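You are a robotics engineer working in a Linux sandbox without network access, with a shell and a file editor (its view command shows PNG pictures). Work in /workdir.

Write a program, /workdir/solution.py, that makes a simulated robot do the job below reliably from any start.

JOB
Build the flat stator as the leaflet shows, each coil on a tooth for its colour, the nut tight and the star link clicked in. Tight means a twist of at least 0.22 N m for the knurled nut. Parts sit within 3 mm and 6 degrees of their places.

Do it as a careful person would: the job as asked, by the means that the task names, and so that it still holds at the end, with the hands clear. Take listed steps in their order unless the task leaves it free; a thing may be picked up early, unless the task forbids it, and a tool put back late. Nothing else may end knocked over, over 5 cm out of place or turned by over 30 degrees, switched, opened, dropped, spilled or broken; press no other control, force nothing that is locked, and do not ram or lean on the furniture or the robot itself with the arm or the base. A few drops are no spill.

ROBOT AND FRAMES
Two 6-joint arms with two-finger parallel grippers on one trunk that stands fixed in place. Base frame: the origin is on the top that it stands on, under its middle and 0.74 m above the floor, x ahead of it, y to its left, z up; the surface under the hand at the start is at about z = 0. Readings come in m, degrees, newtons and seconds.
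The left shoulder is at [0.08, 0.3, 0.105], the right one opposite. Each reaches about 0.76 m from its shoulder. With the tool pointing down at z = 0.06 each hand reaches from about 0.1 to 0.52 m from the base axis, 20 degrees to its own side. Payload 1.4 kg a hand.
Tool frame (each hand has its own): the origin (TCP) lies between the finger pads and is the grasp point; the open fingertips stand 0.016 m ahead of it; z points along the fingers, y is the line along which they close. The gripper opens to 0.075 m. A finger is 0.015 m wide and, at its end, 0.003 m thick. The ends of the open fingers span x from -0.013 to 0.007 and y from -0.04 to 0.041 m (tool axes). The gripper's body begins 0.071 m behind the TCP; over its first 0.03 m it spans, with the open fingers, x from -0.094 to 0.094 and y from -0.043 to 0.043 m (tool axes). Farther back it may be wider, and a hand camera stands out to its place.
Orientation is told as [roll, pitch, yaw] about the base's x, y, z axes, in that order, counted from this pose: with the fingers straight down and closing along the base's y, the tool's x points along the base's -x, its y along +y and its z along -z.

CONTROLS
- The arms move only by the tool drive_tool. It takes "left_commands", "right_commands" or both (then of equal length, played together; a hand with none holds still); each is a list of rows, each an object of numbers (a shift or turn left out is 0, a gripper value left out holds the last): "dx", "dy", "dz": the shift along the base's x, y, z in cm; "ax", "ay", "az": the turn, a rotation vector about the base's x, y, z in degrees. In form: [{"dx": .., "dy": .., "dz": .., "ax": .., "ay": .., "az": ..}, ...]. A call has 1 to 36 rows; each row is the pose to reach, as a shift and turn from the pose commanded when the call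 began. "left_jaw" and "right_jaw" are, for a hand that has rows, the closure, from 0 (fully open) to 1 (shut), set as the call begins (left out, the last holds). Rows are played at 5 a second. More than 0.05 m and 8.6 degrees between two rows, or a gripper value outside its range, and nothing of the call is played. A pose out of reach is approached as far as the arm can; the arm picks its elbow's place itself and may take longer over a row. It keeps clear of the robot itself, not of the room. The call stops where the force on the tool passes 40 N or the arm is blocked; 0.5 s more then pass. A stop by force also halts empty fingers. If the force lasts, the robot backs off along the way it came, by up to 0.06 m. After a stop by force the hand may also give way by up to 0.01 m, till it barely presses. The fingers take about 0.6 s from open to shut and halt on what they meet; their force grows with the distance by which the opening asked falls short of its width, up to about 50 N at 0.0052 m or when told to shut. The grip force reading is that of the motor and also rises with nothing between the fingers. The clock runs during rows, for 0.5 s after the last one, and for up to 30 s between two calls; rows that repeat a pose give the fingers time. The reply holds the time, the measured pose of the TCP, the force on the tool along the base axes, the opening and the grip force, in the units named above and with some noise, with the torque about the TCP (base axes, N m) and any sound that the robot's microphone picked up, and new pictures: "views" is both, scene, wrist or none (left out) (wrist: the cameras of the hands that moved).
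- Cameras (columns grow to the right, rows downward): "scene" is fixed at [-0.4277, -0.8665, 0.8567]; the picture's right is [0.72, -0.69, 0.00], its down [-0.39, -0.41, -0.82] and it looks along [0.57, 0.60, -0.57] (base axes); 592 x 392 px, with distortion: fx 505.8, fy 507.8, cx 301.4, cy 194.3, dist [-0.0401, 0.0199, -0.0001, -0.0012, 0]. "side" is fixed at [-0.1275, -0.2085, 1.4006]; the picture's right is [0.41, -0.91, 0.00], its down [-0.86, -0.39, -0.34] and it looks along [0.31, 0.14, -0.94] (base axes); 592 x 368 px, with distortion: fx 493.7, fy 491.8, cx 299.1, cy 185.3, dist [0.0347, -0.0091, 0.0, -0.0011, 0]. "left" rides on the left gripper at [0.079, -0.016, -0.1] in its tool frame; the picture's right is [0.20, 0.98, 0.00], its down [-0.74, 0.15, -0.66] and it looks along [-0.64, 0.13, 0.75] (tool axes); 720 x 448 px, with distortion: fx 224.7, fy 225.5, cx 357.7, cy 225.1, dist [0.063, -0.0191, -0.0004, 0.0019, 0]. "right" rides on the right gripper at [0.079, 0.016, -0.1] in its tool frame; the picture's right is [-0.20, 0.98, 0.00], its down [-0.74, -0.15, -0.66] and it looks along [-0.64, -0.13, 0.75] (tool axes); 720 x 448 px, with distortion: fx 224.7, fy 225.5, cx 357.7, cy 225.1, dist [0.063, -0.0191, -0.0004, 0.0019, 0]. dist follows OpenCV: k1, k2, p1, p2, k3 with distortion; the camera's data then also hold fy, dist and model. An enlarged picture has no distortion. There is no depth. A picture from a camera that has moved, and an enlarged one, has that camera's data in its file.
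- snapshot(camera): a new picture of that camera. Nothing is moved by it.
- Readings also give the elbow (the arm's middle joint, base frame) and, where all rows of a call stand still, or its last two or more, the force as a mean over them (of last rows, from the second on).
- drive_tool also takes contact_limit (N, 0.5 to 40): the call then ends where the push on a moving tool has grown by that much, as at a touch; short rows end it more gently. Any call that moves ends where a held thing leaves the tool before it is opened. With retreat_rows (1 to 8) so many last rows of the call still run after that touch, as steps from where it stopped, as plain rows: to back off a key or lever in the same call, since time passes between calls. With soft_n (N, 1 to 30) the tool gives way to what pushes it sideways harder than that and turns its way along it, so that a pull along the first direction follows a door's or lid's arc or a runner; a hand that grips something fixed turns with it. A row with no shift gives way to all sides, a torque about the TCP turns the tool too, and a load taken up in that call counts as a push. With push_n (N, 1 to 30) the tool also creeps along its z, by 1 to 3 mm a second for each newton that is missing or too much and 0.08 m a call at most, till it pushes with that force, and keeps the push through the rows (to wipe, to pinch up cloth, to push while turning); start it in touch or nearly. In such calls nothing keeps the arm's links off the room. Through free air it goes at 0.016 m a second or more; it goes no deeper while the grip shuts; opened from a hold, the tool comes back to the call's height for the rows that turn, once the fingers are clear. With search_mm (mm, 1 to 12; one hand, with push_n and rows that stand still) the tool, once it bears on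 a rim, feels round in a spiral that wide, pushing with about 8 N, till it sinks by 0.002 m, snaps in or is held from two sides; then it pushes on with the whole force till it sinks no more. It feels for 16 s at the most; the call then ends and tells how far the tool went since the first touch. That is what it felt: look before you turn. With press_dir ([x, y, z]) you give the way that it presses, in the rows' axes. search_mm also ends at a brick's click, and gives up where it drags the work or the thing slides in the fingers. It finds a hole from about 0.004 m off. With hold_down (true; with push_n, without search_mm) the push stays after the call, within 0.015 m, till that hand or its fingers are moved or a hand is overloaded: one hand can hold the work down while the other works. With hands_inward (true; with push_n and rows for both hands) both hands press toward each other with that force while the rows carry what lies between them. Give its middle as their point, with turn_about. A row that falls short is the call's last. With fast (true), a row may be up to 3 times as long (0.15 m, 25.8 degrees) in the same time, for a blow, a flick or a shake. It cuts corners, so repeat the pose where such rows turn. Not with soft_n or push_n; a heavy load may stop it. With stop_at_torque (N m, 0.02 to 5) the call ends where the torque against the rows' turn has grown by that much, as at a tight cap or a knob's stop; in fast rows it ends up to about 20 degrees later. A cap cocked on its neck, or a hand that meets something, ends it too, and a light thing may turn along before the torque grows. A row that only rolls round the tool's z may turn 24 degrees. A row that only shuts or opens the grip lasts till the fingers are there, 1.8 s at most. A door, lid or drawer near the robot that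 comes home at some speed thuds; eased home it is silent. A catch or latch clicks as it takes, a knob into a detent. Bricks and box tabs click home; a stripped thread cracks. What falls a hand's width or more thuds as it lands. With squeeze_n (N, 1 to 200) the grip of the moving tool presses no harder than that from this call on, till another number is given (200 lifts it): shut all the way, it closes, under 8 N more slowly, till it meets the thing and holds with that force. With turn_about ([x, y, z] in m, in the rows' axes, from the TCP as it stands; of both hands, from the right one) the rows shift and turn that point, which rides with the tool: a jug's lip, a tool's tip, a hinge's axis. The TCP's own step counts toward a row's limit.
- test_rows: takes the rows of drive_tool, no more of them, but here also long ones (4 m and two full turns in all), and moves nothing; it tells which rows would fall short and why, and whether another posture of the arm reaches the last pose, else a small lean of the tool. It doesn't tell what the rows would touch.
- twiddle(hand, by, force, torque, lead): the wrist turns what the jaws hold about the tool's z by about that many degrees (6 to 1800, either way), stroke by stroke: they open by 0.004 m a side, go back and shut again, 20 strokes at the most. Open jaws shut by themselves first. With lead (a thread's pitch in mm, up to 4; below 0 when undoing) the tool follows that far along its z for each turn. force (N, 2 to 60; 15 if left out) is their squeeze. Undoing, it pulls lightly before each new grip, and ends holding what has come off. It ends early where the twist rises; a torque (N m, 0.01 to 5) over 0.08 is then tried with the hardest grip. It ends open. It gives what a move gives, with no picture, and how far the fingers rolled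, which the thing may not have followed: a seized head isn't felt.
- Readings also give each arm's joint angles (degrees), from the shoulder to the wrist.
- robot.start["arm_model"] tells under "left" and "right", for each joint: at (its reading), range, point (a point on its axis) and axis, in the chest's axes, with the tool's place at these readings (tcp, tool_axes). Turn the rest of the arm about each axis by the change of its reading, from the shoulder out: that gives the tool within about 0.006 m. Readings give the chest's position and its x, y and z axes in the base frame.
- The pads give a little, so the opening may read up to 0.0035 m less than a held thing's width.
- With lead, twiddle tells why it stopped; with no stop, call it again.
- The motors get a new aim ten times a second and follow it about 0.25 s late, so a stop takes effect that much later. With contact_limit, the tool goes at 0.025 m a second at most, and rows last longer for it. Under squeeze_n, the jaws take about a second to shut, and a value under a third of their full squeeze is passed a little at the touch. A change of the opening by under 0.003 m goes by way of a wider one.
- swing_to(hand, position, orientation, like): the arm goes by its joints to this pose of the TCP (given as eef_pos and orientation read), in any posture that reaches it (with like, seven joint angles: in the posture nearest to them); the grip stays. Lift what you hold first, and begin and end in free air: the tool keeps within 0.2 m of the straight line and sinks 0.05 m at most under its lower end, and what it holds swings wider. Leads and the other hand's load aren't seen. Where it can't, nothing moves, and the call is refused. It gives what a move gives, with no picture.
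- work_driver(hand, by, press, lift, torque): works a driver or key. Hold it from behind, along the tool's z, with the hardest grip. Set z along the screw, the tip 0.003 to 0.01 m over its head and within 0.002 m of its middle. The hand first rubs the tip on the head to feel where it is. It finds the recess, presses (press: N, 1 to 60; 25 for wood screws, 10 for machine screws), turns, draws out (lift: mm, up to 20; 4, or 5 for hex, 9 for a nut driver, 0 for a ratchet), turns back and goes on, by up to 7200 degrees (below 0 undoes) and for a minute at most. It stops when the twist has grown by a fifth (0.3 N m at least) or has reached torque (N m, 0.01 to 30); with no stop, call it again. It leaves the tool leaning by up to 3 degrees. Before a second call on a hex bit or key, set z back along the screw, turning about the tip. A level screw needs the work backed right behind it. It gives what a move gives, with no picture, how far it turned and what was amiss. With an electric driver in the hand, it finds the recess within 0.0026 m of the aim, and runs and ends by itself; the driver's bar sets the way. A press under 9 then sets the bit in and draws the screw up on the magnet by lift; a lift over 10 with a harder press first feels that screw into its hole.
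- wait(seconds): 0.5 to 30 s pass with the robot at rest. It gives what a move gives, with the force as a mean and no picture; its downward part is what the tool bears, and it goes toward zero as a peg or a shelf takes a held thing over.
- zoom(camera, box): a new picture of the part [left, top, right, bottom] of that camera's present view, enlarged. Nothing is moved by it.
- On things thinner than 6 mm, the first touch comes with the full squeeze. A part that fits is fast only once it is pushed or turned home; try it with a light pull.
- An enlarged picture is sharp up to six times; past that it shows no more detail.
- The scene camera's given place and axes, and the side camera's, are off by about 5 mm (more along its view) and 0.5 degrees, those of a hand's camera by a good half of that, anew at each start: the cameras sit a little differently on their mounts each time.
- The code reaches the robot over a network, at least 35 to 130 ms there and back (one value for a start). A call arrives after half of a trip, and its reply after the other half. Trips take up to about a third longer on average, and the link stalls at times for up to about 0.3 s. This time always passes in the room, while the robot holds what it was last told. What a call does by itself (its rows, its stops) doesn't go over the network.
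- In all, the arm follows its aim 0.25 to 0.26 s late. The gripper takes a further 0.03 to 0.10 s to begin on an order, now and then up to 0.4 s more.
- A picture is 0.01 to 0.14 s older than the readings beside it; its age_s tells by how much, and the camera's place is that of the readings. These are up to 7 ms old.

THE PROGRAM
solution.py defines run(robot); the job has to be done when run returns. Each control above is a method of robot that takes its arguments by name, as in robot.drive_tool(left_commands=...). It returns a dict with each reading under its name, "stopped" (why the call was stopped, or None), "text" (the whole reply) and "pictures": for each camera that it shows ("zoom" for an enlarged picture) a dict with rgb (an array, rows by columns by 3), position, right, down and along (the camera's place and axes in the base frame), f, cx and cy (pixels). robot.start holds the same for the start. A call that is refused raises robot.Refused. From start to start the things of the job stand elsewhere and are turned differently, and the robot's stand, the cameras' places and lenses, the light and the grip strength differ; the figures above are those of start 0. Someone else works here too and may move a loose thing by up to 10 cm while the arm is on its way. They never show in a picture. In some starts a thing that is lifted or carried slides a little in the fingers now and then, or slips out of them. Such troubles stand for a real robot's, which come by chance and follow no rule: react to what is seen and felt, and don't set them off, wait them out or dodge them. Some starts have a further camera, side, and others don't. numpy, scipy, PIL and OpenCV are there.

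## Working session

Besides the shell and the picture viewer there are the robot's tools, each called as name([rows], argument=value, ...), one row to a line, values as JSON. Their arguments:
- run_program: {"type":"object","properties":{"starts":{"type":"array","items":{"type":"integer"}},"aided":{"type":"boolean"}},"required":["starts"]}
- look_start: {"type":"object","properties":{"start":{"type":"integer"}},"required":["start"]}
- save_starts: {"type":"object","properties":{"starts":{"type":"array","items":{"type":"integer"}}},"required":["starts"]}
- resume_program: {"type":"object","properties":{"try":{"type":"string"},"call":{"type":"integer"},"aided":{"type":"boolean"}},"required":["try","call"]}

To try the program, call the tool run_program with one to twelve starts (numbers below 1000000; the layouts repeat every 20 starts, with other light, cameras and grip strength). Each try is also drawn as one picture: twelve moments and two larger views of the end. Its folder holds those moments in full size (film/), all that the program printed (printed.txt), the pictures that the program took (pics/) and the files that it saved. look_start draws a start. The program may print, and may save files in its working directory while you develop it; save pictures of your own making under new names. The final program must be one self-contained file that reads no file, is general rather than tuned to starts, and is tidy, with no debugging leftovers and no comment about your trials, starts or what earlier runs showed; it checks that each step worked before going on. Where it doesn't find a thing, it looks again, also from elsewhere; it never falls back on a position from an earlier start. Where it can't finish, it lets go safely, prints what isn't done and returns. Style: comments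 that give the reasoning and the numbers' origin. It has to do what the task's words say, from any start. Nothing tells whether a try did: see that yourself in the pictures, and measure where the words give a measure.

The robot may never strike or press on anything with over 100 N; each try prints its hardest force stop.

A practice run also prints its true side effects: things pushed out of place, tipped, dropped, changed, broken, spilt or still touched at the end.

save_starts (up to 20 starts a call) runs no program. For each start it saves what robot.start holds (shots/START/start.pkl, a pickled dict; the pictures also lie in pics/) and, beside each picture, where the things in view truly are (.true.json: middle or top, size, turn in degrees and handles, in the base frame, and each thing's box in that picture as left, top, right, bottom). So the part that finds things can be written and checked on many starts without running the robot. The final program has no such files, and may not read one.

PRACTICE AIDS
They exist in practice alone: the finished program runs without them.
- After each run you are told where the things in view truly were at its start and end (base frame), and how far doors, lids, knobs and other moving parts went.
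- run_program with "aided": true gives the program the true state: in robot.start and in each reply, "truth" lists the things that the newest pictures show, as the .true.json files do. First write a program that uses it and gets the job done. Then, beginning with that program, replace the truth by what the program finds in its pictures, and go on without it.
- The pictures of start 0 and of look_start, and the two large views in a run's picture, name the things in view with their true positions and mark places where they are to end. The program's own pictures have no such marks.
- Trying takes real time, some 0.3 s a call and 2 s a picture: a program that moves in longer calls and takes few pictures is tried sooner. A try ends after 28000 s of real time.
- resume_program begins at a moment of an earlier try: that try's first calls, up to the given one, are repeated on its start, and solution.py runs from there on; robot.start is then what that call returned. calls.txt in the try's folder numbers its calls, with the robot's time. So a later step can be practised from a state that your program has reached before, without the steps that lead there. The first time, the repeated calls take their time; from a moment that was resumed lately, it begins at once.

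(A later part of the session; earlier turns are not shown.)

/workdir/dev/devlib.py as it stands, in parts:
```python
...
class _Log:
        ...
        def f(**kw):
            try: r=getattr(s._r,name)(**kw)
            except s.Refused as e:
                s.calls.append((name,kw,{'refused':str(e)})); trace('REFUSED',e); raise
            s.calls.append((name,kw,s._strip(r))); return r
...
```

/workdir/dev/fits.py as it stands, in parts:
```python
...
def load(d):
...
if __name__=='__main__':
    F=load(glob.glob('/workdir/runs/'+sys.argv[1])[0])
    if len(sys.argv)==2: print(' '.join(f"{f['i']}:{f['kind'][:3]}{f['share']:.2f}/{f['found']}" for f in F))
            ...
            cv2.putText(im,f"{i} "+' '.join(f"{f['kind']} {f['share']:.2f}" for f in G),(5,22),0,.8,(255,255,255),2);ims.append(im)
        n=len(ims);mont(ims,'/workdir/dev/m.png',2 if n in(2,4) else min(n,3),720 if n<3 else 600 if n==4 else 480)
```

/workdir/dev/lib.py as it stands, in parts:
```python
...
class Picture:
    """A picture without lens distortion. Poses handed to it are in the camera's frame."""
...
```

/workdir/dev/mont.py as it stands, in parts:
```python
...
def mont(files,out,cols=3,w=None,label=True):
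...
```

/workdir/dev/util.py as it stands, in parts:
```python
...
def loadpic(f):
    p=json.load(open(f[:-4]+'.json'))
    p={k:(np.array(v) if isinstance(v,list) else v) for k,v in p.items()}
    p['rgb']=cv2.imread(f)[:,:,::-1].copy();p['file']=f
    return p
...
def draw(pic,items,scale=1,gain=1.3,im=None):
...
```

run_program(starts=[120,121,123,124,125,127,128,132,134,135,138,139])

```text
start 120: the program ran to its end; ended at 1029 s after 792 calls; force stops 0; side effects: none; picture: runs/026_start120/film.png
truly, at the start (base frame, m): coil middle [0.457, 0.119, 0.01], turned -5.0 degrees; coil middle [0.384, -0.238, 0.01], turned 142.0 degrees; coil middle [0.409, 0.193, 0.01], turned -126.0 degrees; coil middle [0.445, -0.313, 0.01], turned -169.0 degrees; coil middle [0.321, 0.172, 0.01], turned 63.0 degrees; coil middle [0.206, 0.065, 0.01], turned -125.0 degrees; coil middle [0.378, 0.101, 0.01], turned 19.0 degrees; coil middle [0.298, 0.248, 0.01], turned 46.0 degrees; coil middle [0.331, -0.428, 0.01], turned -108.0 degrees; clamp disc middle [0.348, 0.342, 0.008], turned 23.0 degrees; knurled nut middle [0.527, -0.434, 0.007], turned 43.0 degrees; star link middle [0.192, -0.4, 0.012], turned 178.0 degrees; stator core middle [0.355, -0.05, 0.031], turned -90.0 degrees; work gloves middle [0.624, 0.398, 0.013], turned -82.0 degrees; leaflet middle [0.607, -0.049, 0.133], turned -92.0 degrees
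truly, at the end (base frame, m): coil middle [0.392, -0.094, 0.024], turned -59.0 degrees; coil middle [0.329, -0.082, 0.024], turned -140.0 degrees; coil middle [0.33, -0.018, 0.024], turned 140.0 degrees; coil middle [0.318, -0.05, 0.024], turned 180.0 degrees; coil middle [0.36, -0.002, 0.024], turned 100.0 degrees; coil middle [0.359, -0.1, 0.024], turned -100.0 degrees; coil middle [0.393, -0.008, 0.024], turned 60.0 degrees; coil middle [0.414, -0.068, 0.024], turned -20.0 degrees; coil middle [0.415, -0.034, 0.024], turned 20.0 degrees; clamp disc middle [0.368, -0.051, 0.041], turned -73.0 degrees; knurled nut middle [0.368, -0.051, 0.056], turned 16.0 degrees; star link middle [0.277, -0.051, 0.033], turned -90.0 degrees; work gloves middle [0.624, 0.398, 0.013], turned -82.0 degrees
Setback: the red coil has slipped out of the fingers.
Setback: test drop yellow coil.
Setback: the yellow coil is not where it was.
Setback: test drop yellow coil.
Setback: the blue coil has slipped out of the fingers.
Setback: test drop clamp disc.
Setback: test drop knurled nut.
The stator is built.
calls 793 wall 1484 cpu 121

start 121: the program ran to its end; ended at 928 s after 679 calls; force stops 0; side effects: none; picture: runs/026_start121/film.png
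truly, at the start (base frame, m): coil middle [0.128, 0.224, 0.01], turned -126.0 degrees; coil middle [0.327, -0.122, 0.01], turned -39.0 degrees; coil middle [0.32, 0.295, 0.01], turned 70.0 degrees; coil middle [0.469, -0.116, 0.01], turned 136.0 degrees; coil middle [0.175, 0.11, 0.01], turned 167.0 degrees; coil middle [0.397, -0.346, 0.01], turned 151.0 degrees; coil middle [0.251, 0.367, 0.01], turned 89.0 degrees; coil middle [0.49, 0.149, 0.01], turned -102.0 degrees; coil middle [0.188, -0.244, 0.01], turned 2.0 degrees; clamp disc middle [0.417, 0.448, 0.008], turned 68.0 degrees; knurled nut middle [0.404, -0.153, 0.007], turned -4.0 degrees; star link middle [0.55, -0.214, 0.012], turned 99.0 degrees; stator core middle [0.355, 0.05, 0.031], turned -90.0 degrees; work gloves middle [0.624, 0.498, 0.013], turned -82.0 degrees; leaflet middle [0.632, 0.05, 0.133], turned -90.0 degrees
truly, at the end (base frame, m): coil middle [0.393, 0.006, 0.024], turned -60.0 degrees; coil middle [0.33, 0.018, 0.024], turned -140.0 degrees; coil middle [0.33, 0.083, 0.024], turned 140.0 degrees; coil middle [0.318, 0.05, 0.024], turned 180.0 degrees; coil middle [0.415, 0.032, 0.024], turned -20.0 degrees; coil middle [0.415, 0.067, 0.024], turned 20.0 degrees; coil middle [0.393, 0.093, 0.024], turned 60.0 degrees; coil middle [0.36, 0.099, 0.024], turned 100.0 degrees; coil middle [0.359, 0.0, 0.024], turned -100.0 degrees; clamp disc middle [0.368, 0.05, 0.041], turned 148.0 degrees; knurled nut middle [0.368, 0.05, 0.056], turned -121.0 degrees; star link middle [0.277, 0.05, 0.033], turned -89.0 degrees; work gloves middle [0.624, 0.498, 0.013], turned -82.0 degrees; stator core middle [0.355, 0.05, 0.031], turned -90.0 degrees
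Setback: the blue coil has slipped out of the fingers.
Setback: test drop clamp disc.
Setback: test drop knurled nut.
Setback: test drop star link.
Setback: the star link has slipped out of the fingers.
Setback: the star link is not where it was.
The stator is built.
calls 680 wall 1243 cpu 82

start 123: the program ran to its end; ended at 786 s after 609 calls; force stops 0; side effects: none; picture: runs/026_start123/film.png
truly, at the start (base frame, m): coil middle [0.382, 0.065, 0.01], turned 84.0 degrees; coil middle [0.275, -0.259, 0.01], turned 145.0 degrees; coil middle [0.292, 0.175, 0.01], turned -146.0 degrees; coil middle [0.373, -0.267, 0.01], turned -12.0 degrees; coil middle [0.389, 0.173, 0.01], turned -91.0 degrees; coil middle [0.374, -0.474, 0.01], turned -160.0 degrees; coil middle [0.09, 0.139, 0.01], turned 120.0 degrees; coil middle [0.455, 0.209, 0.01], turned -159.0 degrees; coil middle [0.154, -0.347, 0.01], turned -121.0 degrees; clamp disc middle [0.176, -0.043, 0.008], turned 39.0 degrees; knurled nut middle [0.453, -0.398, 0.007], turned 100.0 degrees; star link middle [0.433, -0.317, 0.012], turned -15.0 degrees; stator core middle [0.355, -0.1, 0.031], turned -90.0 degrees; work gloves middle [0.624, 0.348, 0.013], turned -82.0 degrees; leaflet middle [0.596, -0.086, 0.133], turned -87.0 degrees
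truly, at the end (base frame, m): coil middle [0.318, -0.1, 0.024], turned 180.0 degrees; coil middle [0.33, -0.131, 0.024], turned -140.0 degrees; coil middle [0.33, -0.068, 0.024], turned 140.0 degrees; coil middle [0.392, -0.143, 0.024], turned -60.0 degrees; coil middle [0.415, -0.117, 0.024], turned -20.0 degrees; coil middle [0.36, -0.15, 0.024], turned -100.0 degrees; coil middle [0.393, -0.057, 0.024], turned 60.0 degrees; coil middle [0.36, -0.051, 0.024], turned 100.0 degrees; coil middle [0.415, -0.083, 0.024], turned 20.0 degrees; clamp disc middle [0.367, -0.1, 0.041], turned 107.0 degrees; knurled nut middle [0.368, -0.1, 0.056], turned 133.0 degrees; star link middle [0.277, -0.1, 0.033], turned -90.0 degrees; work gloves middle [0.624, 0.348, 0.013], turned -82.0 degrees; stator core middle [0.355, -0.1, 0.031], turned -90.0 degrees
Setback: test drop clamp disc.
Setback: test drop knurled nut.
Setback: test drop star link.
Setback: the star link is not where it was.
The stator is built.
calls 610 wall 1081 cpu 70

start 124: the program ran to its end; ended at 967 s after 680 calls; force stops 0; side effects: none; picture: runs/026_start124/film.png
truly, at the start (base frame, m): coil middle [0.163, 0.056, 0.01], turned 116.0 degrees; coil middle [0.411, -0.263, 0.01], turned -115.0 degrees; coil middle [0.471, 0.247, 0.01], turned -164.0 degrees; coil middle [0.591, -0.44, 0.01], turned 81.0 degrees; coil middle [0.233, 0.043, 0.01], turned 171.0 degrees; coil middle [0.161, -0.386, 0.01], turned 16.0 degrees; coil middle [0.417, 0.079, 0.01], turned -22.0 degrees; coil middle [0.36, 0.176, 0.01], turned 180.0 degrees; coil middle [0.516, -0.345, 0.01], turned -171.0 degrees; clamp disc middle [0.246, 0.225, 0.008], turned 138.0 degrees; knurled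 nut middle [0.369, -0.44, 0.007], turned -57.0 degrees; star link middle [0.426, -0.393, 0.012], turned -111.0 degrees; stator core middle [0.355, -0.1, 0.031], turned -90.0 degrees; work gloves middle [0.624, 0.348, 0.013], turned -82.0 degrees; leaflet middle [0.627, -0.084, 0.133], turned -88.0 degrees
truly, at the end (base frame, m): coil middle [0.318, -0.1, 0.024], turned 180.0 degrees; coil middle [0.33, -0.132, 0.024], turned -140.0 degrees; coil middle [0.33, -0.068, 0.024], turned 140.0 degrees; coil middle [0.393, -0.143, 0.024], turned -60.0 degrees; coil middle [0.359, -0.05, 0.024], turned 100.0 degrees; coil middle [0.359, -0.149, 0.024], turned -100.0 degrees; coil middle [0.393, -0.057, 0.024], turned 60.0 degrees; coil middle [0.415, -0.117, 0.024], turned -20.0 degrees; coil middle [0.415, -0.084, 0.024], turned 20.0 degrees; clamp disc middle [0.368, -0.1, 0.041], turned 137.0 degrees; knurled nut middle [0.368, -0.1, 0.056], turned 74.0 degrees; star link middle [0.419, -0.256, 0.01], turned 92.0 degrees; work gloves middle [0.624, 0.348, 0.013], turned -82.0 degrees; stator core middle [0.354, -0.1, 0.031], turned -90.0 degrees
Setback: the yellow coil is not where it was.
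Setback: test drop blue coil.
Setback: test drop knurled nut.
Setback: test drop star link.
Setback: the star link is not where it was.
Setback: the star link is not where it was.
Setback: the star link is not where it was.
Setback: the star link is not where it was.
Setback: the star link is not where it was.
Setback: the star link is not where it was.
Setback: the star link is not where it was.
Not done: the star link.
calls 681 wall 1242 cpu 116

start 125: the program ran to its end; ended at 859 s after 638 calls; force stops 0; side effects: none; picture: runs/026_start125/film.png
truly, at the start (base frame, m): coil middle [0.271, 0.2, 0.01], turned 11.0 degrees; coil middle [0.446, -0.092, 0.01], turned -14.0 degrees; coil middle [0.314, 0.347, 0.01], turned 40.0 degrees; coil middle [0.163, -0.088, 0.01], turned -51.0 degrees; coil middle [0.477, 0.195, 0.01], turned -119.0 degrees; coil middle [0.5, 0.025, 0.01], turned -170.0 degrees; coil middle [0.48, 0.483, 0.01], turned -146.0 degrees; coil middle [0.353, 0.468, 0.01], turned -130.0 degrees; coil middle [0.222, -0.218, 0.01], turned -34.0 degrees; clamp disc middle [0.371, 0.25, 0.008], turned 155.0 degrees; knurled nut middle [0.374, -0.148, 0.007], turned -103.0 degrees; star link middle [0.45, -0.283, 0.012], turned -40.0 degrees; stator core middle [0.355, 0.05, 0.031], turned -90.0 degrees; work gloves middle [0.624, 0.498, 0.013], turned -82.0 degrees; leaflet middle [0.632, 0.05, 0.133], turned -90.0 degrees
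truly, at the end (base frame, m): coil middle [0.392, 0.006, 0.024], turned -60.0 degrees; coil middle [0.414, 0.033, 0.024], turned -20.0 degrees; coil middle [0.33, 0.083, 0.024], turned 140.0 degrees; coil middle [0.393, 0.094, 0.024], turned 60.0 degrees; coil middle [0.329, 0.018, 0.024], turned -140.0 degrees; coil middle [0.415, 0.067, 0.024], turned 20.0 degrees; coil middle [0.317, 0.05, 0.024], turned -180.0 degrees; coil middle [0.359, 0.1, 0.024], turned 100.0 degrees; coil middle [0.359, 0.001, 0.024], turned -100.0 degrees; clamp disc middle [0.368, 0.051, 0.041], turned 13.0 degrees; knurled nut middle [0.368, 0.05, 0.056], turned 11.0 degrees; star link middle [0.277, 0.05, 0.033], turned -90.0 degrees; work gloves middle [0.624, 0.498, 0.013], turned -82.0 degrees; stator core middle [0.354, 0.05, 0.031], turned -90.0 degrees
Setback: the red coil is not where it was.
Setback: test drop blue coil.
Setback: test drop blue coil.
Setback: test drop knurled nut.
Setback: test drop star link.
The stator is built.
calls 639 wall 1191 cpu 66

start 127: the program ran to its end; ended at 858 s after 650 calls; force stops 0; side effects: none; picture: runs/026_start127/film.png
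truly, at the start (base frame, m): coil middle [0.304, 0.261, 0.01], turned -170.0 degrees; coil middle [0.241, -0.27, 0.01], turned -78.0 degrees; coil middle [0.489, -0.027, 0.01], turned -94.0 degrees; coil middle [0.411, -0.404, 0.01], turned -136.0 degrees; coil middle [0.125, 0.216, 0.01], turned -4.0 degrees; coil middle [0.474, -0.225, 0.01], turned 15.0 degrees; coil middle [0.438, 0.213, 0.01], turned 111.0 degrees; coil middle [0.219, 0.153, 0.01], turned -122.0 degrees; coil middle [0.192, 0.031, 0.01], turned 29.0 degrees; clamp disc middle [0.376, 0.39, 0.008], turned 144.0 degrees; knurled nut middle [0.384, -0.15, 0.007], turned 131.0 degrees; star link middle [0.398, -0.275, 0.012], turned 136.0 degrees; work gloves middle [0.624, 0.448, 0.013], turned -82.0 degrees; stator core middle [0.355, 0.0, 0.031], turned -90.0 degrees; leaflet middle [0.63, -0.014, 0.133], turned -90.0 degrees
truly, at the end (base frame, m): coil middle [0.318, 0.0, 0.024], turned -180.0 degrees; coil middle [0.33, -0.033, 0.024], turned -140.0 degrees; coil middle [0.414, 0.017, 0.024], turned 20.0 degrees; coil middle [0.393, -0.043, 0.024], turned -60.0 degrees; coil middle [0.36, 0.049, 0.024], turned 100.0 degrees; coil middle [0.36, -0.049, 0.024], turned -100.0 degrees; coil middle [0.393, 0.043, 0.024], turned 60.0 degrees; coil middle [0.415, -0.018, 0.024], turned -20.0 degrees; coil middle [0.33, 0.032, 0.024], turned 140.0 degrees; clamp disc middle [0.368, 0.0, 0.041], turned -115.0 degrees; knurled nut middle [0.368, 0.0, 0.056], turned 138.0 degrees; star link middle [0.277, 0.0, 0.033], turned -90.0 degrees; work gloves middle [0.624, 0.448, 0.013], turned -82.0 degrees
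Setback: test drop yellow coil.
Setback: test drop blue coil.
Setback: test drop clamp disc.
Setback: test drop knurled nut.
Setback: test drop star link.
The stator is built.
calls 651 wall 1212 cpu 82

start 128: the program ran to its end; ended at 792 s after 639 calls; force stops 0; side effects: none; picture: runs/026_start128/film.png
truly, at the start (base frame, m): coil middle [0.361, 0.267, 0.01], turned -167.0 degrees; coil middle [0.438, -0.15, 0.01], turned -8.0 degrees; coil middle [0.113, 0.024, 0.01], turned 103.0 degrees; coil middle [0.262, -0.305, 0.01], turned -152.0 degrees; coil middle [0.437, 0.02, 0.01], turned 9.0 degrees; coil middle [0.255, 0.008, 0.01], turned 132.0 degrees; coil middle [0.117, 0.158, 0.01], turned -37.0 degrees; coil middle [0.36, 0.026, 0.01], turned 160.0 degrees; coil middle [0.151, -0.26, 0.01], turned 78.0 degrees; clamp disc middle [0.404, 0.137, 0.008], turned 120.0 degrees; knurled nut middle [0.268, -0.495, 0.007], turned -92.0 degrees; star link middle [0.337, -0.393, 0.012], turned -140.0 degrees; leaflet middle [0.575, -0.213, 0.133], turned -90.0 degrees; stator core middle [0.305, -0.15, 0.031], turned -90.0 degrees; work gloves middle [0.574, 0.298, 0.013], turned -82.0 degrees
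truly, at the end (base frame, m): coil middle [0.268, -0.15, 0.024], turned -180.0 degrees; coil middle [0.31, -0.101, 0.024], turned 100.0 degrees; coil middle [0.28, -0.117, 0.024], turned 140.0 degrees; coil middle [0.343, -0.193, 0.024], turned -60.0 degrees; coil middle [0.365, -0.167, 0.024], turned -20.0 degrees; coil middle [0.365, -0.133, 0.024], turned 20.0 degrees; coil middle [0.343, -0.107, 0.024], turned 60.0 degrees; coil middle [0.28, -0.182, 0.024], turned -140.0 degrees; coil middle [0.309, -0.199, 0.024], turned -100.0 degrees; clamp disc middle [0.318, -0.149, 0.041], turned 179.0 degrees; knurled nut middle [0.318, -0.15, 0.056], turned -5.0 degrees; star link middle [0.227, -0.15, 0.033], turned -89.0 degrees; work gloves middle [0.574, 0.298, 0.013], turned -82.0 degrees; stator core middle [0.304, -0.15, 0.031], turned -90.0 degrees; leaflet middle [0.575, -0.213, 0.133], turned -90.0 degrees
Setback: test drop red coil.
Setback: the red coil has slipped out of the fingers.
Setback: the red coil is not where it was.
Setback: test drop yellow coil.
Setback: test drop clamp disc.
Setback: test drop star link.
The stator is built.
calls 640 wall 1132 cpu 72

start 132: the program ran to its end; ended at 829 s after 627 calls; force stops 0; side effects: none; picture: runs/026_start132/film.png
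truly, at the start (base frame, m): coil middle [0.161, 0.221, 0.01], turned 162.0 degrees; coil middle [0.087, -0.107, 0.01], turned 99.0 degrees; coil middle [0.157, 0.048, 0.01], turned 27.0 degrees; coil middle [0.398, -0.202, 0.01], turned -34.0 degrees; coil middle [0.376, 0.134, 0.01], turned 116.0 degrees; coil middle [0.319, -0.159, 0.01], turned 70.0 degrees; coil middle [0.246, 0.373, 0.01], turned 109.0 degrees; coil middle [0.413, 0.222, 0.01], turned 94.0 degrees; coil middle [0.483, -0.237, 0.01], turned -10.0 degrees; clamp disc middle [0.346, 0.362, 0.008], turned 173.0 degrees; knurled nut middle [0.314, -0.316, 0.007], turned 146.0 degrees; star link middle [0.3, -0.425, 0.012], turned -88.0 degrees; work gloves middle [0.624, 0.448, 0.013], turned -82.0 degrees; stator core middle [0.355, 0.0, 0.031], turned -90.0 degrees; leaflet middle [0.632, 0.0, 0.133], turned -90.0 degrees
truly, at the end (base frame, m): coil middle [0.318, 0.001, 0.024], turned 179.0 degrees; coil middle [0.33, -0.032, 0.024], turned -140.0 degrees; coil middle [0.331, 0.033, 0.024], turned 140.0 degrees; coil middle [0.393, -0.043, 0.024], turned -60.0 degrees; coil middle [0.415, -0.018, 0.024], turned -20.0 degrees; coil middle [0.416, 0.017, 0.024], turned 20.0 degrees; coil middle [0.394, 0.043, 0.024], turned 60.0 degrees; coil middle [0.361, 0.049, 0.024], turned 100.0 degrees; coil middle [0.36, -0.049, 0.024], turned -100.0 degrees; clamp disc middle [0.369, 0.0, 0.041], turned -55.0 degrees; knurled nut middle [0.369, 0.0, 0.056], turned 180.0 degrees; star link middle [0.278, 0.001, 0.033], turned -91.0 degrees; work gloves middle [0.624, 0.448, 0.013], turned -82.0 degrees
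Setback: test drop red coil.
Setback: test drop yellow coil.
Setback: the blue coil has slipped out of the fingers.
Setback: the clamp disc is not where it was.
Setback: test drop knurled nut.
Setback: test drop star link.
The stator is built.
calls 628 wall 1173 cpu 69

start 134: the program ran to its end; ended at 1193 s after 843 calls; force stops 0; side effects: none; picture: runs/026_start134/film.png
truly, at the start (base frame, m): coil middle [0.212, 0.028, 0.01], turned -137.0 degrees; coil middle [0.16, -0.103, 0.01], turned -148.0 degrees; coil middle [0.311, 0.078, 0.01], turned 106.0 degrees; coil middle [0.261, -0.277, 0.01], turned 81.0 degrees; coil middle [0.5, -0.002, 0.01], turned -11.0 degrees; coil middle [0.209, -0.437, 0.01], turned -68.0 degrees; coil middle [0.411, 0.217, 0.01], turned -61.0 degrees; coil middle [0.138, -0.036, 0.01], turned 80.0 degrees; coil middle [0.477, -0.334, 0.01], turned -31.0 degrees; clamp disc middle [0.444, 0.114, 0.008], turned 51.0 degrees; knurled nut middle [0.169, -0.301, 0.007], turned -10.0 degrees; star link middle [0.254, -0.337, 0.012], turned -76.0 degrees; stator core middle [0.355, -0.1, 0.031], turned -90.0 degrees; work gloves middle [0.624, 0.348, 0.013], turned -82.0 degrees; leaflet middle [0.632, -0.1, 0.133], turned -90.0 degrees
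truly, at the end (base frame, m): coil middle [0.393, -0.056, 0.024], turned 60.0 degrees; coil middle [0.33, -0.132, 0.024], turned -140.0 degrees; coil middle [0.33, -0.068, 0.024], turned 140.0 degrees; coil middle [0.318, -0.1, 0.024], turned 180.0 degrees; coil middle [0.359, -0.051, 0.024], turned 100.0 degrees; coil middle [0.415, -0.083, 0.024], turned 20.0 degrees; coil middle [0.393, -0.143, 0.024], turned -60.0 degrees; coil middle [0.415, -0.118, 0.024], turned -20.0 degrees; coil middle [0.359, -0.149, 0.024], turned -100.0 degrees; clamp disc middle [0.355, -0.077, 0.058], turned -9.0 degrees; knurled nut middle [0.169, -0.301, 0.007], turned -10.0 degrees; star link middle [0.254, -0.337, 0.012], turned -76.0 degrees; work gloves middle [0.624, 0.348, 0.013], turned -82.0 degrees; stator core middle [0.354, -0.1, 0.031], turned -90.0 degrees
Setback: test drop red coil.
Setback: the red coil has slipped out of the fingers.
Setback: the yellow coil is not where it was.
Setback: test drop clamp disc.
Setback: the next part is out of sight or out of reach.
Setback: the next part is out of sight or out of reach.
Setback: the next part is out of sight or out of reach.
Setback: the next part is out of sight or out of reach.
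Setback: the next part is out of sight or out of reach.
Setback: the next part is out of sight or out of reach.
Setback: the next part is out of sight or out of reach.
Not done: the clamp disc, the knurled nut, the star link.
calls 844 wall 1595 cpu 301

start 135: the program ran to its end; ended at 684 s after 532 calls; force stops 0; side effects: none; picture: runs/026_start135/film.png
truly, at the start (base frame, m): coil middle [0.322, 0.112, 0.01], turned -28.0 degrees; coil middle [0.516, -0.454, 0.01], turned -63.0 degrees; coil middle [0.209, 0.179, 0.01], turned -61.0 degrees; coil middle [0.303, -0.421, 0.01], turned 162.0 degrees; coil middle [0.35, 0.274, 0.01], turned -149.0 degrees; coil middle [0.202, -0.25, 0.01], turned 108.0 degrees; coil middle [0.431, 0.069, 0.01], turned -49.0 degrees; coil middle [0.164, 0.004, 0.01], turned 93.0 degrees; coil middle [0.531, -0.384, 0.01], turned -39.0 degrees; clamp disc middle [0.452, 0.323, 0.008], turned 48.0 degrees; knurled nut middle [0.448, -0.256, 0.007], turned 6.0 degrees; star link middle [0.307, -0.263, 0.012], turned 43.0 degrees; stator core middle [0.355, -0.1, 0.031], turned -90.0 degrees; work gloves middle [0.624, 0.348, 0.013], turned -82.0 degrees; leaflet middle [0.6, -0.082, 0.133], turned -86.0 degrees
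truly, at the end (base frame, m): coil middle [0.393, -0.056, 0.024], turned 60.0 degrees; coil middle [0.415, -0.117, 0.024], turned -20.0 degrees; coil middle [0.33, -0.067, 0.024], turned 140.0 degrees; coil middle [0.318, -0.1, 0.024], turned 180.0 degrees; coil middle [0.359, -0.051, 0.024], turned 100.0 degrees; coil middle [0.415, -0.083, 0.024], turned 20.0 degrees; coil middle [0.393, -0.143, 0.024], turned -60.0 degrees; coil middle [0.329, -0.132, 0.024], turned -139.0 degrees; coil middle [0.36, -0.15, 0.024], turned -100.0 degrees; clamp disc middle [0.368, -0.1, 0.042], turned -153.0 degrees; knurled nut middle [0.347, -0.116, 0.049], turned 76.0 degrees; star link middle [0.307, -0.263, 0.012], turned 43.0 degrees; work gloves middle [0.624, 0.348, 0.013], turned -82.0 degrees; stator core middle [0.355, -0.1, 0.031], turned -90.0 degrees
Setback: test drop red coil.
Setback: test drop red coil.
Setback: the yellow coil is not where it was.
Setback: test drop yellow coil.
Setback: test drop clamp disc.
Setback: test drop knurled nut.
Setback: the next part is out of sight or out of reach.
Setback: the next part is out of sight or out of reach.
Setback: the next part is out of sight or out of reach.
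Setback: the next part is out of sight or out of reach.
Setback: the next part is out of sight or out of reach.
Setback: the next part is out of sight or out of reach.
Setback: the next part is out of sight or out of reach.
Not done: the knurled nut, the star link.
calls 533 wall 882 cpu 85

start 138: the program ran to its end; ended at 1020 s after 771 calls; force stops 0; side effects: none; picture: runs/026_start138/film.png
truly, at the start (base frame, m): coil middle [0.143, 0.254, 0.01], turned -109.0 degrees; coil middle [0.345, -0.455, 0.01], turned -33.0 degrees; coil middle [0.438, 0.093, 0.01], turned 55.0 degrees; coil middle [0.291, -0.279, 0.01], turned -60.0 degrees; coil middle [0.338, 0.182, 0.01], turned 72.0 degrees; coil middle [0.179, -0.142, 0.01], turned 48.0 degrees; coil middle [0.442, 0.236, 0.01], turned 176.0 degrees; coil middle [0.221, 0.111, 0.01], turned 0.0 degrees; coil middle [0.486, -0.396, 0.01], turned 141.0 degrees; clamp disc middle [0.31, 0.093, 0.008], turned -2.0 degrees; knurled nut middle [0.392, -0.302, 0.007], turned -146.0 degrees; star link middle [0.12, -0.149, 0.012], turned -12.0 degrees; stator core middle [0.355, -0.1, 0.031], turned -90.0 degrees; work gloves middle [0.624, 0.348, 0.013], turned -82.0 degrees; leaflet middle [0.612, -0.061, 0.133], turned -86.0 degrees
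truly, at the end (base frame, m): coil middle [0.393, -0.057, 0.024], turned 60.0 degrees; coil middle [0.33, -0.132, 0.024], turned -140.0 degrees; coil middle [0.415, -0.083, 0.024], turned 20.0 degrees; coil middle [0.393, -0.143, 0.024], turned -60.0 degrees; coil middle [0.359, -0.05, 0.024], turned 100.0 degrees; coil middle [0.359, -0.15, 0.024], turned -100.0 degrees; coil middle [0.318, -0.099, 0.024], turned -180.0 degrees; coil middle [0.415, -0.118, 0.024], turned -20.0 degrees; coil middle [0.33, -0.068, 0.024], turned 140.0 degrees; clamp disc middle [0.367, -0.1, 0.042], turned 137.0 degrees; knurled nut middle [0.392, -0.302, 0.007], turned -146.0 degrees; star link middle [0.12, -0.149, 0.012], turned -12.0 degrees; work gloves middle [0.624, 0.348, 0.013], turned -82.0 degrees; stator core middle [0.354, -0.1, 0.031], turned -90.0 degrees
Setback: the red coil is not where it was.
Setback: test drop red coil.
Setback: test drop clamp disc.
Setback: the next part is out of sight or out of reach.
Setback: the next part is out of sight or out of reach.
Setback: the next part is out of sight or out of reach.
Setback: the next part is out of sight or out of reach.
Setback: the next part is out of sight or out of reach.
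Setback: the next part is out of sight or out of reach.
Setback: the next part is out of sight or out of reach.
Not done: the clamp disc, the knurled nut, the star link.
calls 772 wall 1388 cpu 255

start 139: the program ran to its end; ended at 638 s after 551 calls; force stops 0; side effects: none; picture: runs/026_start139/film.png
truly, at the start (base frame, m): coil middle [0.18, -0.062, 0.01], turned 54.0 degrees; coil middle [0.62, -0.364, 0.01], turned 83.0 degrees; coil middle [0.322, 0.294, 0.01], turned -168.0 degrees; coil middle [0.464, -0.258, 0.01], turned -11.0 degrees; coil middle [0.353, 0.218, 0.01], turned 82.0 degrees; coil middle [0.366, -0.462, 0.01], turned -95.0 degrees; coil middle [0.137, 0.133, 0.01], turned -52.0 degrees; coil middle [0.344, 0.097, 0.01], turned 53.0 degrees; coil middle [0.404, -0.329, 0.01], turned -37.0 degrees; clamp disc middle [0.459, 0.234, 0.008], turned 85.0 degrees; knurled nut middle [0.184, -0.239, 0.007], turned -138.0 degrees; star link middle [0.452, -0.397, 0.012], turned -50.0 degrees; stator core middle [0.355, -0.1, 0.031], turned -90.0 degrees; work gloves middle [0.624, 0.348, 0.013], turned -82.0 degrees; leaflet middle [0.621, -0.073, 0.133], turned -89.0 degrees
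truly, at the end (base frame, m): coil middle [0.393, -0.143, 0.024], turned -60.0 degrees; coil middle [0.415, -0.117, 0.024], turned -20.0 degrees; coil middle [0.33, -0.068, 0.024], turned 140.0 degrees; coil middle [0.393, -0.056, 0.024], turned 60.0 degrees; coil middle [0.33, -0.132, 0.024], turned -140.0 degrees; coil middle [0.415, -0.083, 0.024], turned 20.0 degrees; coil middle [0.318, -0.099, 0.024], turned -180.0 degrees; coil middle [0.36, -0.051, 0.024], turned 100.0 degrees; coil middle [0.36, -0.149, 0.024], turned -100.0 degrees; clamp disc middle [0.369, -0.1, 0.042], turned -95.0 degrees; knurled nut middle [0.302, -0.256, 0.016], turned 156.0 degrees; star link middle [0.452, -0.397, 0.012], turned -50.0 degrees; work gloves middle [0.624, 0.348, 0.013], turned -82.0 degrees; stator core middle [0.355, -0.1, 0.031], turned -90.0 degrees
Setback: test drop red coil.
Setback: test drop red coil.
Setback: test drop clamp disc.
Setback: test drop knurled nut.
Setback: the fingers missed the knurled nut.
Setback: the fingers missed the knurled nut.
Setback: the fingers missed the knurled nut.
Setback: the fingers missed the knurled nut.
Setback: the fingers missed the knurled nut.
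Setback: the fingers missed the knurled nut.
Setback: the fingers missed the knurled nut.
Not done: the knurled nut, the star link.
calls 552 wall 811 cpu 65
```

```bash
cd /workdir/dev; for x in "124 star link" "134 clamp dis" "138 clamp dis" "135 knurled nut" "139 knurled nut"; do set -- $x; echo == $1; awk "/NOTE test drop $2/{f=1} f" ../runs/026_start$1/trace.txt | uniq | cut -c1-90 | head -9; n=$(grep "NOTE test drop $2" ../runs/026_start$1/trace.txt | cut -d' ' -f1); python3 fits.py 026_start$1 | tr ' ' '\n' | awk -F: -v n=$n '$1>n' | head -16 | tr '\n' ' '; echo; done
```

```text
== 124
523 NOTE test drop star link [ 384.1 -233.9   77.5]
523 SETBACK test drop star link
527 found star link [ 400.7 -305.5   10. ] 88.92
531 pick star link right -45 13.06 [ 1.4 -1.8 -0.1 -0.9 -2.4 -0.4]
533  down [-0.1  0.6  0.3 -0.2  0.5  0.5] [ 0.3 -0.3  2.3]
534  shut 25.20 [ 0.1 -0.4  0.6]
535  held 25.20 [0. 0. 0. 0. 0. 0.]
537  SLID [ 0.5 -0.1 -2.6  0.3  0.8  0.4]
539  set 0.00 [ 0.9 -0.4  4.7  0.4 -0.4  0.1] [ 1.9 -2.7  4. ]
527:lin0.91/113 531:lin0.90/112 537:lin0.87/67 545:lin0.00/0 548:lin0.98/123 552:lin0.97/110 554:lin0.97/110 560:lin0.94/76 569:lin0.56/62 572:lin0.91/137 576:lin0.98/113 582:lin0.96/81 591:lin0.41/61 594:lin0.91/136 598:lin0.98/113 604:lin0.98/80 
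== 134
407 NOTE test drop clamp disc [360.7 -94.9  91.1]
407 SETBACK test drop clamp disc
487 SETBACK the next part is out of sight or out of reach
546 SETBACK the next part is out of sight or out of reach
604 SETBACK the next part is out of sight or out of reach
663 SETBACK the next part is out of sight or out of reach
725 SETBACK the next part is out of sight or out of reach
783 SETBACK the next part is out of sight or out of reach
842 SETBACK the next part is out of sight or out of reach
412:dis0.91/58 415:dis0.27/53 418:dis0.33/43 419:dis0.24/30 423:dis0.21/58 435:dis0.54/45 438:dis0.30/46 441:dis0.30/56 442:dis0.78/40 443:dis0.70/31 447:dis0.19/53 456:dis0.00/0 462:dis0.29/54 463:dis0.94/49 464:dis0.63/17 465:dis0.39/23 
== 138
375 NOTE test drop clamp disc [366.6 -95.   93.1]
375 SETBACK test drop clamp disc
449 SETBACK the next part is out of sight or out of reach
502 SETBACK the next part is out of sight or out of reach
555 SETBACK the next part is out of sight or out of reach
609 SETBACK the next part is out of sight or out of reach
663 SETBACK the next part is out of sight or out of reach
716 SETBACK the next part is out of sight or out of reach
770 SETBACK the next part is out of sight or out of reach
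379:dis0.85/51 382:dis0.57/23 385:dis0.28/37 389:dis0.22/58 392:dis0.00/0 402:dis0.72/23 407:dis0.56/25 411:dis0.56/38 414:dis0.21/55 421:dis0.00/0 427:dis0.40/44 428:dis0.97/35 431:dis0.43/41 436:dis0.28/48 440:dis0.21/55 443:dis0.22/58 
== 135
527 NOTE test drop knurled nut [376.7 -93.9  88.9]
527 SETBACK test drop knurled nut
531 found knurled nut [ 362.3 -109.6   41.2] 48.25
531 SETBACK the next part is out of sight or out of reach
531:nut1.00/97 
== 139
447 NOTE test drop knurled nut [ 249.6 -227.8   87.9]
447 SETBACK test drop knurled nut
451 found knurled nut [ 264.6 -255.3   14.2] 179.39
456 pick knurled nut left -45 13.06 [ 1.5  1.   2.5 -1.1 -0.4 -0. ]
458  down [0.5 1.  3.4 0.2 0.2 0.1] [ 0.8 -0.5  3.4]
459  shut 0.00 [ 1.4 -0.7  0.5]
459 SETBACK the fingers missed the knurled nut
466 pick knurled nut right -45 13.06 [ 13.7 -23.7  -0.3  -2.3  -0.8  -0. ]
468 pick knurled nut right -45 13.06 [ 0.4 -0.9 -0.2 -0.1  0.3 -0. ]
451:nut1.00/135 456:nut0.84/129 466:nut0.82/127 468:nut0.75/115 474:nut0.58/91 475:nut0.63/96 483:nut0.69/70 485:nut0.94/81 494:nut0.93/82 496:nut0.95/83 498:nut0.92/80 507:nut0.93/82 509:nut0.93/80 518:nut0.91/85 520:nut0.95/82 529:nut0.93/57 
```

```bash
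cd /workdir/dev; cat > mf.py <<'E'
"""mf.py RUN:call,call ... : fits from several tries"""
from fits import *
ims=[]
for x in sys.argv[1:]:
    d,I=x.split(':');F=load(glob.glob('/workdir/runs/'+d)[0])
    for i in map(int,I.split(',')):
        G=[f for f in F if f['i']==i]
        if not G: print('no fit',d,i);continue
        im=draw(lib.Picture(loadpic(G[0]['file'])),[(f['shape'],f['pose'],f['bl']) for f in G])
        cv2.putText(im,f"{d[-3:]} {i} "+' '.join(f"{f['kind']} {f['share']:.2f}/{f['found']}" for f in G),(5,26),0,.9,(255,255,255),2);ims.append(im)
mont(ims,'/workdir/dev/m.png',min(len(ims),3),480)
E
python3 mf.py 026*134:412,442,463 026*138:379,428 026*135:531 026*124:537,545,548; awk "/NOTE test drop star/{f=1} f" ../runs/026_start124/trace.txt | sed -n 10,24p | cut -c1-90;  awk "/NOTE test drop knur/{f=1} f" ../runs/026_start139/trace.txt | sed -n 10,40p | cut -c1-90
```

```text
545 SETBACK the star link is not where it was
548 found star link [ 411.  -247.8   10.1] 89.96
552 pick star link right 15 8.56 [-1.8  0.1 -1.6 -1.4  2.6  0.8]
554 pick star link right 15 8.56 [-0.4  0.4  0.1 -0.1  0.2  0.1]
556  down [-0.7  0.7 -0.8  0.9 -0.1  0. ] [-5.7 -1.8 -0.7]
557  shut 25.40 [-1.9 -1.7 -0.7]
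558  held 25.40 [0. 0. 0. 0. 0. 0.]
560  SLID [ 1.3  0.  -3.5  1.9  1.5  1.1]
562  set 27.00 [ 0.1 -0.1 -2.1 -0.4 -0.4 -0. ] [-1.7  0.7  3.4]
569 SETBACK the star link is not where it was
572 found star link [ 409.9 -258.8   10.4] 90.90
576 pick star link right 0 8.00 [-0.7 -1.5 -3.  -0.1 -0.2 -0.2]
578  down [-1.1  0.8  0.4  0.2 -0.5  0.8] [0.4 0.2 0.5]
579  shut 25.00 [ 1.3 -0.3  1. ]
580  held 25.00 [0. 0. 0. 0. 0. 0.]
470  down [-1.   0.2 -0.4  0.4 -0.1 -0.1] [-0.9 -0.2  1.8]
471  shut 32.20 [-0.2  1.4  0.2]
472  held 32.20 [0. 0. 0. 0. 0. 0.]
475  SLID [ 1.3  0.7 -4.2 -0.8 -0.3  0.8]
477  set 87.00 [-1.3 -0.8  9.8  0.3  0.8 -0.3] [-0.8 -0.5  1.4]
483 pick knurled nut right 30 10.25 [-2.6  4.9  1.8 -4.5  2.7 -1.7]
485 pick knurled nut right 30 10.25 [ 0.9  1.3 -1.1 -0.  -0.  -0.5]
487  down [1.6 0.5 1.1 0.2 1.1 1. ] [-1.7 -0.9  1.6]
488  shut 0.00 [-0.9 -0.3  1.7]
488 SETBACK the fingers missed the knurled nut
494 pick knurled nut right 30 13.25 [ 4.1 -3.6 -0.   0.3 -0.2  0.6]
496 pick knurled nut right 30 13.25 [ 0.9 -1.7 -0.1 -0.2  0.1 -0.3]
498 pick knurled nut right 30 13.25 [-0.3  0.1  0.4 -0.   0.  -0. ]
500  down [0.1 1.3 0.9 0.4 0.8 0.5] [-0.7  0.5  1.7]
501  shut 0.10 [2.  2.1 3.3]
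501 SETBACK the fingers missed the knurled nut
507 pick knurled nut right 30 13.25 [ 1.7 -1.4 -0.3  0.3  0.3  9.6]
509 pick knurled nut right 30 13.25 [ 0.3  1.1  0.3  0.  -0.   0.2]
511  down [1.3 0.5 0.3 0.2 0.8 0.1] [ 0.7 -0.7  0.7]
512  shut 0.10 [-0.9 -1.2  4.2]
512 SETBACK the fingers missed the knurled nut
518 pick knurled nut right 30 10.25 [-1.5 -3.4 -0.9  0.5  0.1  7.7]
520 pick knurled nut right 30 10.25 [-0.4  0.9  0.5 -0.5  0.1  0.4]
522  down [1.2 0.4 0.8 0.4 1.1 0.2] [-1.   0.5  1. ]
523  shut 0.10 [1.9 0.8 4. ]
523 SETBACK the fingers missed the knurled nut
529 pick knurled nut right 30 15.25 [-8.1  1.1 -0.6  1.  -0.2  1.5]
531 pick knurled nut right 30 15.25 [-0.5 -0.3  0.5 -0.6  0.1  0.1]
533 pick knurled nut right 30 15.25 [-0.1  0.1 -0.3 -0.1  0.  -0.1]
536  down [ 0.9 -0.4  1.4 -0.1  0.9  0.6] [-0.1  0.9  1.1]
537  shut 29.00 [2.7 1.8 1.1]
```

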